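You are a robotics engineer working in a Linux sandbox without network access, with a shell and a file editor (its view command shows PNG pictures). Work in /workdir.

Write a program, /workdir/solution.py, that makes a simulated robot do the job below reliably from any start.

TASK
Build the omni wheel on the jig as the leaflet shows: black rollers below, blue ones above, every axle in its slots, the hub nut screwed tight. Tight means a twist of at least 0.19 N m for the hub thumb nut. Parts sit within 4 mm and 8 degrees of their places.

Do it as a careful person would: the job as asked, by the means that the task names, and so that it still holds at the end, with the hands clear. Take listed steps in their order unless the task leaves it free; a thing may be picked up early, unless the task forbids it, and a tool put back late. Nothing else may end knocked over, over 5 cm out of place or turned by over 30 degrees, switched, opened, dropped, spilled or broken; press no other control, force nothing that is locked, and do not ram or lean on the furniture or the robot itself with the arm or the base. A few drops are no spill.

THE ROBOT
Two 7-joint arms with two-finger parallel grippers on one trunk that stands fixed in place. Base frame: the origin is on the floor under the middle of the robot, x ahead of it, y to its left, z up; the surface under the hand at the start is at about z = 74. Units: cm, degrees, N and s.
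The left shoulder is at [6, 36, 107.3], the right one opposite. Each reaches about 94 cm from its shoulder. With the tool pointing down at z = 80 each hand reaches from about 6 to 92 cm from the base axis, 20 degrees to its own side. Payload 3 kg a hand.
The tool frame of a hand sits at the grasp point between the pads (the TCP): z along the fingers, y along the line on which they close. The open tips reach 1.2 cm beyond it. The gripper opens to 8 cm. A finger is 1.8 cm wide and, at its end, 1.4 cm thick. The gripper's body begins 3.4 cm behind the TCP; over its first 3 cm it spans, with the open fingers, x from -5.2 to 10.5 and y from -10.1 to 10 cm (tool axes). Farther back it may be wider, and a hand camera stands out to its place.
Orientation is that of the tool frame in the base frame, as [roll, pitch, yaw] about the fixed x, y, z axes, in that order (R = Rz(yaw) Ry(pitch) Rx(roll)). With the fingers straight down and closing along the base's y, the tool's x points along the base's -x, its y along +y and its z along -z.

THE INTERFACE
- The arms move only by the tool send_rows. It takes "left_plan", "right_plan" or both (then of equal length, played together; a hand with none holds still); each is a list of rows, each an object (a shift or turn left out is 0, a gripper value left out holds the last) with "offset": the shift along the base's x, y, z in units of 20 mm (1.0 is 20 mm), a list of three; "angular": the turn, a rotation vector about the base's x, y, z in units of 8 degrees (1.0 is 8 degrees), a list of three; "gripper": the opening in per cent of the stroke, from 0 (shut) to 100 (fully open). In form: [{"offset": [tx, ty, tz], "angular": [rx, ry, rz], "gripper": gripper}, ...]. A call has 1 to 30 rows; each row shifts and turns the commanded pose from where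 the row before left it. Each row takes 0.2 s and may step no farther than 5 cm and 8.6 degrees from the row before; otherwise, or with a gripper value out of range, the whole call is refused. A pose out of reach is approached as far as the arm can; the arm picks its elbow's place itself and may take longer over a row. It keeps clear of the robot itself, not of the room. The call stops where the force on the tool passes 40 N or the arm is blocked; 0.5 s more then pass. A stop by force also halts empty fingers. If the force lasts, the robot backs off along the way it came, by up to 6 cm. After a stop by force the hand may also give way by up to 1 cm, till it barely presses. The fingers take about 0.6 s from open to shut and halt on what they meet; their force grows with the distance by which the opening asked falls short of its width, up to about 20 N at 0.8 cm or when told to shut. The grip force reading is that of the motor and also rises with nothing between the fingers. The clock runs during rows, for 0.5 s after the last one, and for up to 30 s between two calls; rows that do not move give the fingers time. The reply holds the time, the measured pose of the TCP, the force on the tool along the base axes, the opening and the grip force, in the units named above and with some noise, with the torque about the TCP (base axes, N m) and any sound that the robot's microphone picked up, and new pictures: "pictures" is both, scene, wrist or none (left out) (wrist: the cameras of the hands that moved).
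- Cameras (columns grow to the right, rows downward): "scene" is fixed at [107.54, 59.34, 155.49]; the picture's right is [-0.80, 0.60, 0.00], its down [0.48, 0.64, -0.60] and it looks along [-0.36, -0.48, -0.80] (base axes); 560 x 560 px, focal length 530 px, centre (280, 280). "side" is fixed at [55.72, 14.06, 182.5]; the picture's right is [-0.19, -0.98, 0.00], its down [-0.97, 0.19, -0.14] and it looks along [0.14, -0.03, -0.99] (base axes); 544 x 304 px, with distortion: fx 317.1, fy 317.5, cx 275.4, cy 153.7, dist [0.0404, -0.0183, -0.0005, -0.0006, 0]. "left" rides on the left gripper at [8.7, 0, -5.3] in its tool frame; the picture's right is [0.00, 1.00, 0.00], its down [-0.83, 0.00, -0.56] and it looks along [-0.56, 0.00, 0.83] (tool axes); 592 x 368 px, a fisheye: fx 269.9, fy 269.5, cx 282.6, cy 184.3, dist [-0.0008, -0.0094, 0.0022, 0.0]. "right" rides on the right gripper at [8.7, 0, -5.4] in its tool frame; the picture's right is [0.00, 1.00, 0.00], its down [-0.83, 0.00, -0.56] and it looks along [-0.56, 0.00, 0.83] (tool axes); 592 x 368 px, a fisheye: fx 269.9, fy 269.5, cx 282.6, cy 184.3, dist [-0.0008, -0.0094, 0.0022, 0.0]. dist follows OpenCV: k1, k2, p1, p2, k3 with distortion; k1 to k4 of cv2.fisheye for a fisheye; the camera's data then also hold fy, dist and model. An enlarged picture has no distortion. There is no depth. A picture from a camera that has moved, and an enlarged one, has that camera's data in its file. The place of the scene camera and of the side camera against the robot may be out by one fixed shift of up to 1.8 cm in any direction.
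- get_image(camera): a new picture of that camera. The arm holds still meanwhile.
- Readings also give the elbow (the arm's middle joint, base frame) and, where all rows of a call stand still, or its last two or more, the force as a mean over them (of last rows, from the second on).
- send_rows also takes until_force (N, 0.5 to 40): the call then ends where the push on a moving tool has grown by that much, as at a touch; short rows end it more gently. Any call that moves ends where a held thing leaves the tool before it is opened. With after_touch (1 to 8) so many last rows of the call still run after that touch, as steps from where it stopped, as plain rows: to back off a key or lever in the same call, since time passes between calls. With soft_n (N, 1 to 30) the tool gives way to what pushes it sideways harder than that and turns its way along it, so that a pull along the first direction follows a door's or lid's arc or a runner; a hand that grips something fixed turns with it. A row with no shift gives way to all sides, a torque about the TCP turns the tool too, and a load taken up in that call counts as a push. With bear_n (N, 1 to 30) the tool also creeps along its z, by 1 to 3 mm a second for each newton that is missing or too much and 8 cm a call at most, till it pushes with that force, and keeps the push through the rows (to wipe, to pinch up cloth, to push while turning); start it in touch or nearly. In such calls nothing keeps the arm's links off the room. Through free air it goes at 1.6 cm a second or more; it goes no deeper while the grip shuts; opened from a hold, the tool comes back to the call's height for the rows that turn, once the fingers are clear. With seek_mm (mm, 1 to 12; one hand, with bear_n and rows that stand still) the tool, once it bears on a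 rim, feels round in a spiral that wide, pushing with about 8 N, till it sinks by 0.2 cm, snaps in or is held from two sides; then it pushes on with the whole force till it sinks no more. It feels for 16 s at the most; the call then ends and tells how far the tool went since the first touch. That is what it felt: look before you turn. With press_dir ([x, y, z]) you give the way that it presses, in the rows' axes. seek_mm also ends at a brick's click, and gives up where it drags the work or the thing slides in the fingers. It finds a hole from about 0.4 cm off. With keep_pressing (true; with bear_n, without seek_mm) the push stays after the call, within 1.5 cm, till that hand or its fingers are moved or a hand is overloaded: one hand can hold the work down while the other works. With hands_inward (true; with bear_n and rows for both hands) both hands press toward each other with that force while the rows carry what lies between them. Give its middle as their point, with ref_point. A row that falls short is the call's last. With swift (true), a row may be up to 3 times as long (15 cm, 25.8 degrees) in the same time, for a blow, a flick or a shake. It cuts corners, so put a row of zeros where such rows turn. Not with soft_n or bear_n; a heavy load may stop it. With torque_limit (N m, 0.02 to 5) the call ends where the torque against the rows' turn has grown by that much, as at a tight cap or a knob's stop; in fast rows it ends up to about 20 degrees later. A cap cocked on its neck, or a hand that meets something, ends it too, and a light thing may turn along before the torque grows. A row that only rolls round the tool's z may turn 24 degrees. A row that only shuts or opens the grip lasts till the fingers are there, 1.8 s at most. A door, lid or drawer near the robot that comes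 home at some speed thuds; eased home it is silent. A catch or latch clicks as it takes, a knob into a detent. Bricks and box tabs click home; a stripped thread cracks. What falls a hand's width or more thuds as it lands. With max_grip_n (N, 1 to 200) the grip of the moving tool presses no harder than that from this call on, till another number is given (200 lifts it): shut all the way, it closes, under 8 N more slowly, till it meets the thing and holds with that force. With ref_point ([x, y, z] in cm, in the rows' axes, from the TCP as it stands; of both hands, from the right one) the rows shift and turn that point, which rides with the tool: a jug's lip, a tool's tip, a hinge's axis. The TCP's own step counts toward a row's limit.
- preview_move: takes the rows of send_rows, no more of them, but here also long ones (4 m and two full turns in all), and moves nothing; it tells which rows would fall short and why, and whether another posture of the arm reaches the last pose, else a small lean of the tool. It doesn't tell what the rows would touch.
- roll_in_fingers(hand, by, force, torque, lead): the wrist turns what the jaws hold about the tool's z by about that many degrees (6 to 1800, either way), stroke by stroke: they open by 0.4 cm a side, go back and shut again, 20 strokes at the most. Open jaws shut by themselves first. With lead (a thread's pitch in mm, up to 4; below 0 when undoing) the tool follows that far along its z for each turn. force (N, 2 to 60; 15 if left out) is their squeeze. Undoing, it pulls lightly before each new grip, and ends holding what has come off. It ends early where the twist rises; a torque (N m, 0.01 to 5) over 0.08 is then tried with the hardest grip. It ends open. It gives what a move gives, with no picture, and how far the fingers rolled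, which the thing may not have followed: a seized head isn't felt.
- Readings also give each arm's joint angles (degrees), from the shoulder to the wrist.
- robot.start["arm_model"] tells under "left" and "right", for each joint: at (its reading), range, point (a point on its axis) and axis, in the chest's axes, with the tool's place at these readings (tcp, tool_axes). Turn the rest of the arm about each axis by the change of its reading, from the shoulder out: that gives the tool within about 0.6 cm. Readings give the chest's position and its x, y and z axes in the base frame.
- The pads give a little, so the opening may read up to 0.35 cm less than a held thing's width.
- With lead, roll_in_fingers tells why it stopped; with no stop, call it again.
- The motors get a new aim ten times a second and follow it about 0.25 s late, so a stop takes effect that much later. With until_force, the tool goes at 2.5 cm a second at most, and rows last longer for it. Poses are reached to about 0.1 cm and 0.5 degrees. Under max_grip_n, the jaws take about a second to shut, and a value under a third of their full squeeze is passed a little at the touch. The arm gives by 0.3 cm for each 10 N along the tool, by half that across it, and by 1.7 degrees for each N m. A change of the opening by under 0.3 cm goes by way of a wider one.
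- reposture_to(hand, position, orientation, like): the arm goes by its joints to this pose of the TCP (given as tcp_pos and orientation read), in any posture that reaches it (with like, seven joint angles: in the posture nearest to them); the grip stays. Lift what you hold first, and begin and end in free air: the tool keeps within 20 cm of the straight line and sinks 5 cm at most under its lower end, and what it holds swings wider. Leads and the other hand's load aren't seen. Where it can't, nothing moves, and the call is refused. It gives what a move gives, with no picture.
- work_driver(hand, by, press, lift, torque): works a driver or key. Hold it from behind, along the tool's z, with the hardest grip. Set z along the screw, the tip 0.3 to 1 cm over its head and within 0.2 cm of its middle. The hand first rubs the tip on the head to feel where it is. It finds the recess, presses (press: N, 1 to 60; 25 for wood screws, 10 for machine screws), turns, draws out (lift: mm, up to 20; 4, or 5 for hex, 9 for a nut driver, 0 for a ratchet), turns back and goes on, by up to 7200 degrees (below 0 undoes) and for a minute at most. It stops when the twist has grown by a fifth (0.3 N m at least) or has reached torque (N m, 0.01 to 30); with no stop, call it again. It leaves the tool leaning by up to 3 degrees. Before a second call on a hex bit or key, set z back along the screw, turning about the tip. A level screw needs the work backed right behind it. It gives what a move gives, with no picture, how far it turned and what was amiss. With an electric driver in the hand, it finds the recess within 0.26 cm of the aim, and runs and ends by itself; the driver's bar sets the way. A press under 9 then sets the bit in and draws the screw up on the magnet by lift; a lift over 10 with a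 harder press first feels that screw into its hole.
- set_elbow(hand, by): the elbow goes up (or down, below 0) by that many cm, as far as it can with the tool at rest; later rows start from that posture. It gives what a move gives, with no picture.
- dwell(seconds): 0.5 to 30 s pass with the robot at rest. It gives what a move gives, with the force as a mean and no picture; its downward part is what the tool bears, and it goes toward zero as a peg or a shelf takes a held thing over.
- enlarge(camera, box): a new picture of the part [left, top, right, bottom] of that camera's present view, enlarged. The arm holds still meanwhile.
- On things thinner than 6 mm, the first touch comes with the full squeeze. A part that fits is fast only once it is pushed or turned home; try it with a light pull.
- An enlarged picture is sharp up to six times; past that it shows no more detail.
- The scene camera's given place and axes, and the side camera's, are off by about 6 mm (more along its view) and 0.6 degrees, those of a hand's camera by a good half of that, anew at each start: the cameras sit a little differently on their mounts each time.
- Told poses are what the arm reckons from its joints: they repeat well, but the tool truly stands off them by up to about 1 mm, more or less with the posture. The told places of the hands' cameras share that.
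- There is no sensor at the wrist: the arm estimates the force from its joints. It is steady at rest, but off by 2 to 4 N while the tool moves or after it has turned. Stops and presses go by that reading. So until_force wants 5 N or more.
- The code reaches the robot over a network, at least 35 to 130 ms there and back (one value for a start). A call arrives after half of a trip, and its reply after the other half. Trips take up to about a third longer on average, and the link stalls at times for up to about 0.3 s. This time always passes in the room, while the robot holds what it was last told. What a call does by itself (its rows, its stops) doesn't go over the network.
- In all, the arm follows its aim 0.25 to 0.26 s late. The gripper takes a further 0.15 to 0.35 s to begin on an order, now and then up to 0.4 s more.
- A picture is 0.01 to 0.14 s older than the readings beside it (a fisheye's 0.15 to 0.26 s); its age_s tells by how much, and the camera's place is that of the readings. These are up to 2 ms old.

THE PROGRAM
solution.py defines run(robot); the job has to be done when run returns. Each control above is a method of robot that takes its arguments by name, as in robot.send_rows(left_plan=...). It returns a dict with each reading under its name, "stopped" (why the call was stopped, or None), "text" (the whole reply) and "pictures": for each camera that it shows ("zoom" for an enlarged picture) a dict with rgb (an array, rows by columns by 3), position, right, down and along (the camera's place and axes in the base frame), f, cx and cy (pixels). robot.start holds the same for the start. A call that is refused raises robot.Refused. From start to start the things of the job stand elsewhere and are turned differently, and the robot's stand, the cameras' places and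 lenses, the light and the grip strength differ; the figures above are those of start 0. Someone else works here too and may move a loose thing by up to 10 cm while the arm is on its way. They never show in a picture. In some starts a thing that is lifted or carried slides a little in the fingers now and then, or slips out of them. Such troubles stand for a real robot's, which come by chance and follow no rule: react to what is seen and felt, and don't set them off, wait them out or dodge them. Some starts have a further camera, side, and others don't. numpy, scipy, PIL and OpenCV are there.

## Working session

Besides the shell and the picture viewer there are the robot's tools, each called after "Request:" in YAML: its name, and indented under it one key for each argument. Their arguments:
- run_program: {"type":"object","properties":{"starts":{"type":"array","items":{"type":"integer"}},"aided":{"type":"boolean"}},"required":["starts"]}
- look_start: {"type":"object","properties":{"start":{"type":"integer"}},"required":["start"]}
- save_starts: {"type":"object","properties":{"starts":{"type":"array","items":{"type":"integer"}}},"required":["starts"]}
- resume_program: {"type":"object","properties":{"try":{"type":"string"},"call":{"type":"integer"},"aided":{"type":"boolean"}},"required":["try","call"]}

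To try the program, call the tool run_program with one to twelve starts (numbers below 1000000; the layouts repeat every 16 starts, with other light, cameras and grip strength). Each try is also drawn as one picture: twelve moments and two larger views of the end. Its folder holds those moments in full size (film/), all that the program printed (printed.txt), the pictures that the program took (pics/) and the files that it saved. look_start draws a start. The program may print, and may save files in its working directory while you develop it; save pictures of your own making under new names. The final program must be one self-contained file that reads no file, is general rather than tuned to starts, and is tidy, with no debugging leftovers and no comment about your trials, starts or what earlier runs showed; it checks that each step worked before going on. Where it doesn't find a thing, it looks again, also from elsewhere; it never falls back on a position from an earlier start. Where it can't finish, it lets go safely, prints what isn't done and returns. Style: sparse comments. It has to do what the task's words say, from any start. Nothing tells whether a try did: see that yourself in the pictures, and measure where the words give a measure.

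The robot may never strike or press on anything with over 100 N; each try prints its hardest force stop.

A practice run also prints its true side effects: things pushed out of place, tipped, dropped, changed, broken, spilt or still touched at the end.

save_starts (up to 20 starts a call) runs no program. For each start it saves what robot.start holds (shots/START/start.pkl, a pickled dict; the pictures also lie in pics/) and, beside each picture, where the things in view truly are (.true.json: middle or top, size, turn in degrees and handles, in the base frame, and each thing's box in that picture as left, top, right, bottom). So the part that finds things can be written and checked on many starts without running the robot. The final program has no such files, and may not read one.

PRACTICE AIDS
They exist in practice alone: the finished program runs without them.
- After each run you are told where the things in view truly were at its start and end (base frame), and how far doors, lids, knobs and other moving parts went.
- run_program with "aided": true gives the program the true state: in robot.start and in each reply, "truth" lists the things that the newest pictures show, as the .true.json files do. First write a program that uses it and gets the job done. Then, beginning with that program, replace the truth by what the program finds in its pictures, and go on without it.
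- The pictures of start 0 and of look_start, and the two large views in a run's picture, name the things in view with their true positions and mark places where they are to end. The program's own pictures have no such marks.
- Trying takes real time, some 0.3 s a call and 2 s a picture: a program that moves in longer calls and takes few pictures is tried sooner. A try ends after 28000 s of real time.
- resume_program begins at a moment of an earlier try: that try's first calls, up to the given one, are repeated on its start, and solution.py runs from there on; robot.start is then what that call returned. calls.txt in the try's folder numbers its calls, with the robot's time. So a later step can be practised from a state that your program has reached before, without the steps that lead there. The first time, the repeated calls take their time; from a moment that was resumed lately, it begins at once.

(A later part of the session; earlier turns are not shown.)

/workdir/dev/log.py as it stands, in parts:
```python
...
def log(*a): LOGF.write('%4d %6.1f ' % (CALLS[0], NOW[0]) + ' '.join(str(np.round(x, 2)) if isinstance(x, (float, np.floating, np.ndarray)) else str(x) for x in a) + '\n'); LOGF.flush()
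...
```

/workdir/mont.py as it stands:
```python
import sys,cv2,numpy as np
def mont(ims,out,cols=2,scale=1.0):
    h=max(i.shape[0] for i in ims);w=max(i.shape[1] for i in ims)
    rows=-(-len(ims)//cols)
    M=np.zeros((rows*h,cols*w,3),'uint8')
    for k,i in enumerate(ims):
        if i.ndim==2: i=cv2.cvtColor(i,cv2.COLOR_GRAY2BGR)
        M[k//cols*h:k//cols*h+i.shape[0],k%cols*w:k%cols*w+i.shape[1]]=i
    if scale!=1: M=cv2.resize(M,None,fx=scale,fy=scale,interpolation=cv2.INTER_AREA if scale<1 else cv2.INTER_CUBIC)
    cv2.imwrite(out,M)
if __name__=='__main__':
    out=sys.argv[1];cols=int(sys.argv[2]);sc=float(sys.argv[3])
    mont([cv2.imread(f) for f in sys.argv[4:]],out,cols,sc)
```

Request:
run_program:
  starts: [4,9,2,3]

```text
start 4: the program ran to its end; ended at 99 s after 34 calls; force stops 0; side effects: none; picture: runs/012_start4/film.png
truly, at the start (base frame, cm): wheel hub middle [83.7, -26.5, 78.3], turned 151.0 degrees; red spoke plate middle [83.4, 19.0, 74.7], turned 158.0 degrees; white spoke plate middle [82.3, -9.7, 75.2], turned 38.0 degrees; yellow cover plate middle [79.6, 38.9, 74.7], turned 168.0 degrees; black roller middle [62.0, 31.5, 75.6], turned -90.0 degrees; black roller middle [62.0, 26.9, 75.6], turned -90.0 degrees; black roller middle [62.0, 22.3, 75.6], turned -90.0 degrees; black roller middle [62.0, 17.7, 75.6], turned -90.0 degrees; black roller middle [62.0, 13.1, 75.6], turned -90.0 degrees; black roller middle [62.0, 8.5, 75.6], turned -90.0 degrees; blue roller middle [62.0, -0.5, 75.6], turned -90.0 degrees; blue roller middle [62.0, -5.1, 75.6], turned -90.0 degrees; blue roller middle [62.0, -9.7, 75.6], turned -90.0 degrees; blue roller middle [62.0, -14.3, 75.6], turned -90.0 degrees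; blue roller middle [62.0, -18.9, 75.6], turned -90.0 degrees; blue roller middle [62.0, -23.5, 75.6], turned -90.0 degrees
truly, at the end (base frame, cm): wheel hub middle [91.2, -26.7, 78.3], turned 153.0 degrees; red spoke plate middle [83.4, 19.0, 74.7], turned 158.0 degrees; white spoke plate middle [82.3, -9.7, 75.2], turned 38.0 degrees; yellow cover plate middle [79.6, 38.9, 74.7], turned 168.0 degrees; black roller middle [62.0, 31.5, 75.6], turned -90.0 degrees; black roller middle [62.0, 26.9, 75.6], turned -90.0 degrees; black roller middle [62.0, 22.3, 75.6], turned -90.0 degrees; black roller middle [62.0, 17.7, 75.6], turned -90.0 degrees; black roller middle [62.0, 13.1, 75.6], turned -90.0 degrees; black roller middle [62.0, 8.5, 75.6], turned -90.0 degrees; blue roller middle [62.0, -0.5, 75.6], turned -90.0 degrees; blue roller middle [62.0, -5.1, 75.6], turned -90.0 degrees; blue roller middle [62.0, -9.7, 75.6], turned -90.0 degrees; blue roller middle [62.0, -14.3, 75.6], turned -90.0 degrees; blue roller middle [62.0, -18.9, 75.6], turned -90.0 degrees; blue roller middle [62.0, -23.5, 75.6], turned -90.0 degrees
recent call last):
  File "solution.py", line 1147, in run
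    try: _run(Spy(robot))
         ~~~~^^^^^^^^^^^^
  File "solution.py", line 1076, in run
    Job(robot).build()
    ~~~~~~~~~~~~~~~~^^
  File "solution.py", line 1053, in build
    self.mount([self.hub], self.jig, [up(1.4) @ spin(30)])
    ~~~~~~~~~~^^^^^^^^^^^^^^^^^^^^^^^^^^^^^^^^^^^^^^^^^^^^
  File "solution.py", line 1045, in mount
    self.take(thing, plan)
    ~~~~~~~~~^^^^^^^^^^^^^
  File "solution.py", line 917, in take
    raise Trouble("the %s isn't where it was" % thing.name)
<run_path>.Trouble: the hub isn't where it was

start 9: the program ran to its end; ended at 285 s after 144 calls; force stops 0; side effects: none; picture: runs/012_start9/film.png
truly, at the start (base frame, cm): wheel hub middle [69.4, -18.0, 78.3], turned -3.0 degrees; red spoke plate middle [77.8, 18.4, 74.7], turned 32.0 degrees; white spoke plate middle [83.2, -18.2, 75.2], turned -164.0 degrees; yellow cover plate middle [74.8, 38.0, 74.7], turned -90.0 degrees; black roller middle [62.0, 31.5, 75.6], turned -90.0 degrees; black roller middle [62.0, 26.9, 75.6], turned -90.0 degrees; black roller middle [62.0, 22.3, 75.6], turned -90.0 degrees; black roller middle [62.0, 17.7, 75.6], turned -90.0 degrees; black roller middle [62.0, 13.1, 75.6], turned -90.0 degrees; black roller middle [62.0, 8.5, 75.6], turned -90.0 degrees; blue roller middle [62.0, -0.5, 75.6], turned -90.0 degrees; blue roller middle [62.0, -5.1, 75.6], turned -90.0 degrees; blue roller middle [62.0, -9.7, 75.6], turned -90.0 degrees; blue roller middle [62.0, -14.3, 75.6], turned -90.0 degrees; blue roller middle [62.0, -18.9, 75.6], turned -90.0 degrees; blue roller middle [62.0, -23.5, 75.6], turned -90.0 degrees
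truly, at the end (base frame, cm): wheel hub middle [78.0, 4.0, 79.7], turned -31.0 degrees; red spoke plate middle [78.0, 4.0, 78.3], turned -31.0 degrees; white spoke plate middle [83.2, -18.2, 75.2], turned -164.0 degrees; yellow cover plate middle [74.8, 38.0, 74.7], turned -90.0 degrees; black roller middle [72.5, 0.8, 78.5], turned -151.0 degrees; black roller middle [78.2, 10.4, 78.5], turned -91.0 degrees; black roller middle [62.0, 22.3, 75.6], turned -90.0 degrees; black roller middle [62.0, 17.7, 75.6], turned -90.0 degrees; black roller middle [78.0, -2.4, 78.5], turned -91.0 degrees; black roller middle [72.6, 7.3, 78.5], turned -30.0 degrees; blue roller middle [62.0, -0.5, 75.6], turned -90.0 degrees; blue roller middle [62.0, -5.1, 75.6], turned -90.0 degrees; blue roller middle [62.0, -9.7, 75.6], turned -90.0 degrees; blue roller middle [62.0, -14.3, 75.6], turned -90.0 degrees; blue roller middle [62.0, -18.9, 75.6], turned -90.0 degrees; blue roller middle [62.0, -23.5, 75.6], turned -90.0 degrees
y", line 643, in move
    stop = self.follow(poses[1:], width)
  File "solution.py", line 1110, in g
    r = f(self, *a, **k)
  File "solution.py", line 631, in follow
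    reply = self.robot.send_rows(**{self.name + "_plan": rows}, **options)
  File "solution.py", line 1098, in call
    r = f(**k); CALLS[0] += 1; NOW[0] = r.get('time_s', NOW[0])
           ~~~~~~~~~~~~^^
Refused: row 3 steps farther than a row can; nothing moved

start 2: the program ran to its end; ended at 113 s after 37 calls; force stops 0; side effects: none; picture: runs/012_start2/film.png
truly, at the start (base frame, cm): wheel hub middle [85.5, -30.7, 78.3], turned -113.0 degrees; red spoke plate middle [82.6, 24.3, 74.7], turned 91.0 degrees; white spoke plate middle [84.9, -8.4, 75.2], turned -8.0 degrees; yellow cover plate middle [85.6, 43.2, 74.7], turned -94.0 degrees; black roller middle [67.0, 36.6, 75.6], turned -90.0 degrees; black roller middle [67.0, 32.0, 75.6], turned -90.0 degrees; black roller middle [67.0, 27.4, 75.6], turned -90.0 degrees; black roller middle [67.0, 22.8, 75.6], turned -90.0 degrees; black roller middle [67.0, 18.2, 75.6], turned -90.0 degrees; black roller middle [67.0, 13.6, 75.6], turned -90.0 degrees; blue roller middle [67.0, 4.6, 75.6], turned -90.0 degrees; blue roller middle [67.0, 0.0, 75.6], turned -90.0 degrees; blue roller middle [67.0, -4.6, 75.6], turned -90.0 degrees; blue roller middle [67.0, -9.2, 75.6], turned -90.0 degrees; blue roller middle [67.0, -13.8, 75.6], turned -90.0 degrees; blue roller middle [67.0, -18.4, 75.6], turned -90.0 degrees
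truly, at the end (base frame, cm): wheel hub middle [85.5, -30.7, 78.3], turned -113.0 degrees; red spoke plate middle [82.6, 24.3, 74.7], turned 91.0 degrees; white spoke plate middle [84.9, -8.4, 75.2], turned -8.0 degrees; yellow cover plate middle [85.6, 43.2, 74.7], turned -94.0 degrees; black roller middle [67.0, 36.6, 75.6], turned -90.0 degrees; black roller middle [67.0, 32.0, 75.6], turned -90.0 degrees; black roller middle [67.0, 27.4, 75.6], turned -90.0 degrees; black roller middle [67.0, 22.8, 75.6], turned -90.0 degrees; black roller middle [67.0, 18.2, 75.6], turned -90.0 degrees; black roller middle [67.0, 13.6, 75.6], turned -90.0 degrees; blue roller middle [67.0, 4.6, 75.6], turned -90.0 degrees; blue roller middle [67.0, 0.0, 75.6], turned -90.0 degrees; blue roller middle [67.0, -4.6, 75.6], turned -90.0 degrees; blue roller middle [67.0, -9.2, 75.6], turned -90.0 degrees; blue roller middle [67.0, -13.8, 75.6], turned -90.0 degrees; blue roller middle [67.0, -18.4, 75.6], turned -90.0 degrees
   Job(robot).build()
    ~~~~~~~~~~~~~~~~^^
  File "solution.py", line 1053, in build
    self.mount([self.hub], self.jig, [up(1.4) @ spin(30)])
    ~~~~~~~~~~^^^^^^^^^^^^^^^^^^^^^^^^^^^^^^^^^^^^^^^^^^^^
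  File "solution.py", line 1042, in mount
    self.relay(loose[0], places)
    ~~~~~~~~~~^^^^^^^^^^^^^^^^^^
  File "solution.py", line 1110, in g
    r = f(self, *a, **k)
  File "solution.py", line 993, in relay
    self.take(thing, best)
    ~~~~~~~~~^^^^^^^^^^^^^
  File "solution.py", line 924, in take
    raise Trouble("no grip on the " + thing.name)
<run_path>.Trouble: no grip on the hub

start 3: the program ran to its end; ended at 115 s after 41 calls; force stops 0; side effects: none; picture: runs/012_start3/film.png
truly, at the start (base frame, cm): wheel hub middle [94.0, -42.3, 78.3], turned 25.0 degrees; red spoke plate middle [78.8, 8.1, 74.7], turned -34.0 degrees; white spoke plate middle [80.1, -23.5, 75.2], turned 54.0 degrees; yellow cover plate middle [75.6, 27.4, 74.7], turned -90.0 degrees; black roller middle [62.0, 21.5, 75.6], turned -90.0 degrees; black roller middle [62.0, 16.9, 75.6], turned -90.0 degrees; black roller middle [62.0, 12.3, 75.6], turned -90.0 degrees; black roller middle [62.0, 7.7, 75.6], turned -90.0 degrees; black roller middle [62.0, 3.1, 75.6], turned -90.0 degrees; black roller middle [62.0, -1.5, 75.6], turned -90.0 degrees; blue roller middle [62.0, -10.5, 75.6], turned -90.0 degrees; blue roller middle [62.0, -15.1, 75.6], turned -90.0 degrees; blue roller middle [62.0, -19.7, 75.6], turned -90.0 degrees; blue roller middle [62.0, -24.3, 75.6], turned -90.0 degrees; blue roller middle [62.0, -28.9, 75.6], turned -90.0 degrees; blue roller middle [62.0, -33.5, 75.6], turned -90.0 degrees
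truly, at the end (base frame, cm): wheel hub middle [81.8, -35.4, 75.8], turned 155.0 degrees; red spoke plate middle [78.8, 8.1, 74.7], turned -34.0 degrees; white spoke plate middle [80.1, -23.5, 75.2], turned 54.0 degrees; yellow cover plate middle [75.6, 27.4, 74.7], turned -90.0 degrees; black roller middle [62.0, 21.5, 75.6], turned -90.0 degrees; black roller middle [62.0, 16.9, 75.6], turned -90.0 degrees; black roller middle [62.0, 12.3, 75.6], turned -90.0 degrees; black roller middle [62.0, 7.7, 75.6], turned -90.0 degrees; black roller middle [62.0, 3.1, 75.6], turned -90.0 degrees; black roller middle [62.0, -1.5, 75.6], turned -90.0 degrees; blue roller middle [62.0, -10.5, 75.6], turned -90.0 degrees; blue roller middle [62.0, -15.1, 75.6], turned -90.0 degrees; blue roller middle [62.0, -19.7, 75.6], turned -90.0 degrees; blue roller middle [62.0, -24.3, 75.6], turned -90.0 degrees; blue roller middle [62.0, -28.9, 75.6], turned -90.0 degrees; blue roller middle [62.0, -33.5, 75.6], turned -90.0 degrees
 1110, in g
    r = f(self, *a, **k)
  File "solution.py", line 994, in relay
    self.set_down(thing, best, pose)
    ~~~~~~~~~~~~~^^^^^^^^^^^^^^^^^^^
  File "solution.py", line 998, in set_down
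    self.go(arm, up(2) @ pose @ inv(thing.local))
    ~~~~~~~^^^^^^^^^^^^^^^^^^^^^^^^^^^^^^^^^^^^^^
  File "solution.py", line 806, in go
    arm.move(*self.route(arm, goal), width=width)
    ~~~~~~~~^^^^^^^^^^^^^^^^^^^^^^^^^^^^^^^^^^^^^
  File "solution.py", line 645, in move
    raise Trouble("the %s hand was stopped on its way" % self.name)
<run_path>.Trouble: the right hand was stopped on its way
```

```bash
cd /workdir && cat > lg.sh <<'EOF'
#!/bin/bash
# lg.sh run from_pattern [n]
sed -n "/$2/,\$p" runs/$1/log.txt | grep -v "follow.* {} err\|  route\|File \|~~~\|^    [a-z]" | sed 's/np.float64//g; s/array//g; s/  */ /g; s/the force on the tool changed.*//; s/ T \[.*//; s/ at \[.*//' | cut -c1-${4:-170} | head -${3:-40}
EOF
chmod +x lg.sh; ./lg.sh 012_start9 socket 200 | grep -v "locate\|held" ; echo; ./lg.sh 012_start2 socket 20; grep -A3 "follow right 1 0" runs/012_start2/log.txt | head -2;  echo; ./lg.sh 012_start3 socket 20; tail -32 runs/012_start3/log.txt | grep "follow\|route" | cut -c1-190
```

```text
 31 84.8 socket [np.float32(0.41896942), np.float32(0.14307214)] [ 77.95 4.14 73.64 0.32 -0.1 179.95]
 31 84.8 plan hub ('right', (3.13), ([ 69.3, -17.8, 81.4, 9.9, -0.7, 26. ]), ([ 78. , 4.1, 82.4, 8.7, -4.8, -14.2])) cpu 0.22
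 36 99.8 follow right 6 None {'until_force': 10} err [-0.06 -0.01 -0.01] [-0.01 -0.14 -0.12] w 4.0 F [ 0.2 -0.5 1.3]
 44 110.0 STOP send_rows stopped in row 5 (right hand): 
 44 110.0 follow right 7 None {'until_force': 14} err [ 0.06 -0.04 1.97] [0.19 0.27 0.11] w 2.37 F [-1.3 -0.6 -0.5]
 45 110.0 RESULT hub [0.11 1.8 1.23]
 49 114.4 follow right 7 None {'until_force': 18} err [-0.05 -0.13 0.37] [-0. 0.24 -0.05] w 2.37 F [-5.5 -2.4 5.6]
 50 114.4 RESULT hub [0.06 0.15 0.8 ]
 53 118.7 RESULT hub [0.07 0.13 0.42]
 53 118.7 plan red plate ('left', (0.24), ([80.1, 14.8, 75.6, 0. , -0. , 3.1]), ([ 75.7, 0.2, 79.1, 0.4, -0.2, -47.9])) cpu 0.05
 58 134.1 follow left 6 None {'until_force': 10} err [-0.06 0.06 0.02] [ 0.18 0.04 -0.08] w 2.29 F [ 0.6 -2.4 1.6]
 66 149.0 follow left 19 None {'until_force': 8} err [0.01 0.01 0.11] [ 0.03 -0.04 0.09] w 1.15 F [-0.1 0.9 3.4]
 67 149.0 RESULT red plate [0.01 0.04 0.14]
 70 153.3 RESULT red plate [0.02 0.05 0.24]
 70 153.3 plan black roller ('left', (1.21), ([62. , 31.5, 75.9, 0. , 0. , 49.6]), ([ 72.3, 0.7, 78.7, 10.1, -17.2, 13.2])) cpu 1.48
 74 163.6 follow left 6 None {'until_force': 10} err [-0.01 -0.02 0.03] [-0.13 0.1 0.09] w 3.15 F [ 0.2 -0.3 0.9]
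 82 175.9 follow left 7 None {'until_force': 8} err [0.02 0.01 0.02] [0.23 0.05 0.04] w 2.18 F [-0.2 -0.3 -0.2]
 83 175.9 RESULT black roller [0.04 0.03 0.32]
 86 179.3 RESULT black roller [0.03 0.07 0.31]
 86 179.3 plan black roller ('right', (1.34), ([ 62. , 8.5, 75.8, 0. , 0. , -83.5]), ([ 72.4, 7.3, 78.8, -9.8, -17.4, -17.8])) cpu 1.23
 91 195.8 follow right 6 None {'until_force': 10} err [ 0.08 -0.02 0.01] [0.27 0.02 0.15] w 3.07 F [0.8 0.1 1.1]
 99 208.0 follow right 7 None {'until_force': 8} err [0.02 0.04 0.02] [-0.12 0.14 0.1 ] w 2.18 F [-0.5 -0.4 -0.9]
 100 208.0 RESULT black roller [ 0.11 -0.07 0.8 ]
 103 211.4 RESULT black roller [0.06 0.03 0.79]
 103 211.4 plan black roller ('left', (1.4), ([62. , 26.9, 75.9, 0. , 0. , 54.2]), ([ 78. , 10.6, 78.9, -20.1, 0.1, 64. ])) cpu 0.65
 108 226.1 follow left 6 None {'until_force': 10} err [ 0.02 -0.03 -0.01] [-0.23 -0. 0.07] w 3.11 F [-0.6 1.8 0.2]
 116 237.1 follow left 7 None {'until_force': 8} err [ 0.01 -0. 0.02] [-0.15 -0.08 0.2 ] w 2.22 F [-0.4 1.5 -0.1]
 117 237.1 RESULT black roller [ 0.04 -0.08 1.21]
 120 240.4 RESULT black roller [0.06 0.06 0.33]
 120 240.4 plan black roller ('right', (1.53), ([ 62. , 13.1, 75.8, 0. , 0. , -86.3]), ([ 78. , -2.5, 78.7, 20. , -0.1, -70.4])) cpu 0.55
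 125 256.4 follow right 6 None {'until_force': 10} err [-0.01 0.01 -0.02] [ 0.07 0.01 -0.19] w 3.07 F [ 0.6 -0.9 0.9]
 133 267.9 STOP send_rows stopped in row 6 (right hand): 
 133 267.9 follow right 6 None {'until_force': 8} err [ 0.07 -0.05 0.67] [ 0.27 0.29 -0.05] w 2.18 F [ 0.6 -2.8 3.5]
 134 267.9 RESULT black roller [0.1 0.76 2.43]
 138 272.7 follow right 7 None {'until_force': 12} err [ 0.03 0.01 -0.02] [ 0.12 -0.25 0.11] w 2.18 F [-1.8 -1.2 -0.6]
 139 272.7 RESULT black roller [ 0.12 -0.09 0.18]
 142 276.5 RESULT black roller [0.05 0.06 0.27]
 142 276.5 plan None None cpu 0.25
 142 276.5 plan None None cpu 0.19
 142 276.5 plan None None cpu 0.16
 143 285.3 Traceback (most recent call last):
 Job(robot).build()
Refused: row 3 steps farther than a row can; nothing moved


 31 88.1 socket [np.float32(0.15009023), np.float32(0.4458045)] [ 83.01 9. 73.99 -0.26 -0.04 179.25]
 31 88.1 plan None None cpu 0.13
 31 88.1 RELAY
 34 105.0 locate 14 hub match 0.89 moved [0.03 0.02 0.09] [ -0.08 0. -11.36]
 36 111.7 follow right 14 None {'until_force': 10} err [-0.11 -0.01 2.67] [-0.01 -0.28 -0.01] w 4.01 F [-0.6 0.4 -0.5]
 37 113.2 TROUBLE no grip on the hub
 37 113.2 Traceback (most recent call last):
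 Job(robot).build()
<run_path>.Trouble: no grip on the hub

  37  113.2      follow right 1 0 {} err [-0.1  -0.02  2.67] [-0.01 -0.28 -0.01] w 0.0 F [-0.1  0.4 -1.1] T [ 0.05 -0.01 -0.06]
  37  113.2 TROUBLE no grip on the hub

 31 83.5 socket [np.float32(0.14825962), np.float32(0.33077723)] [ 78.03 -6.13 73.86 0.17 -0.25 179.94]
 31 83.5 plan None None cpu 0.03
 31 83.5 RELAY
 35 105.3 locate 14 hub match 0.89 moved [-0.32 -0.01 0.03] [0.03 0.02 0.22]
 37 108.1 follow right 6 None {'until_force': 10} err [-0.09 -0.03 -0.06] [ 0.09 -0. -0.19] w 4.0 F [-0.9 0.8 0.1]
 41 115.2 STOP send_rows stopped in row 12 (right hand): the held thing left the tool; the commanded pose is now the measured one
 41 115.2 TROUBLE the right hand was stopped on its way
 41 115.2 Traceback (most recent call last):
 Job(robot).build()
<run_path>.Trouble: the right hand was stopped on its way

  40  112.0    route right [ 70.  -17.9  83.3 -34.6  20.   -1. ] h 85.39 cpu 0.19
  41  115.2      follow right 30 None {} err [ 15.73 -15.88   2.12] [17.96 -1.79 75.32] w 0.0 F [-1.2  1.2  1.2] T [-0.05 -0.21 -0.09]
    arm.move(*self.route(arm, goal), width=width)
```

```bash
cd /workdir && ls runs/012_start3/film | tail -3; python3 mont.py v/a.png 3 0.8 runs/012_start9/o013_fit.jpg runs/012_start9/o016_fit.jpg runs/012_start3/film/$(ls runs/012_start3/film | tail -1)
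```

```text
09_103s.png
10_115s.png
11_115s.png
```

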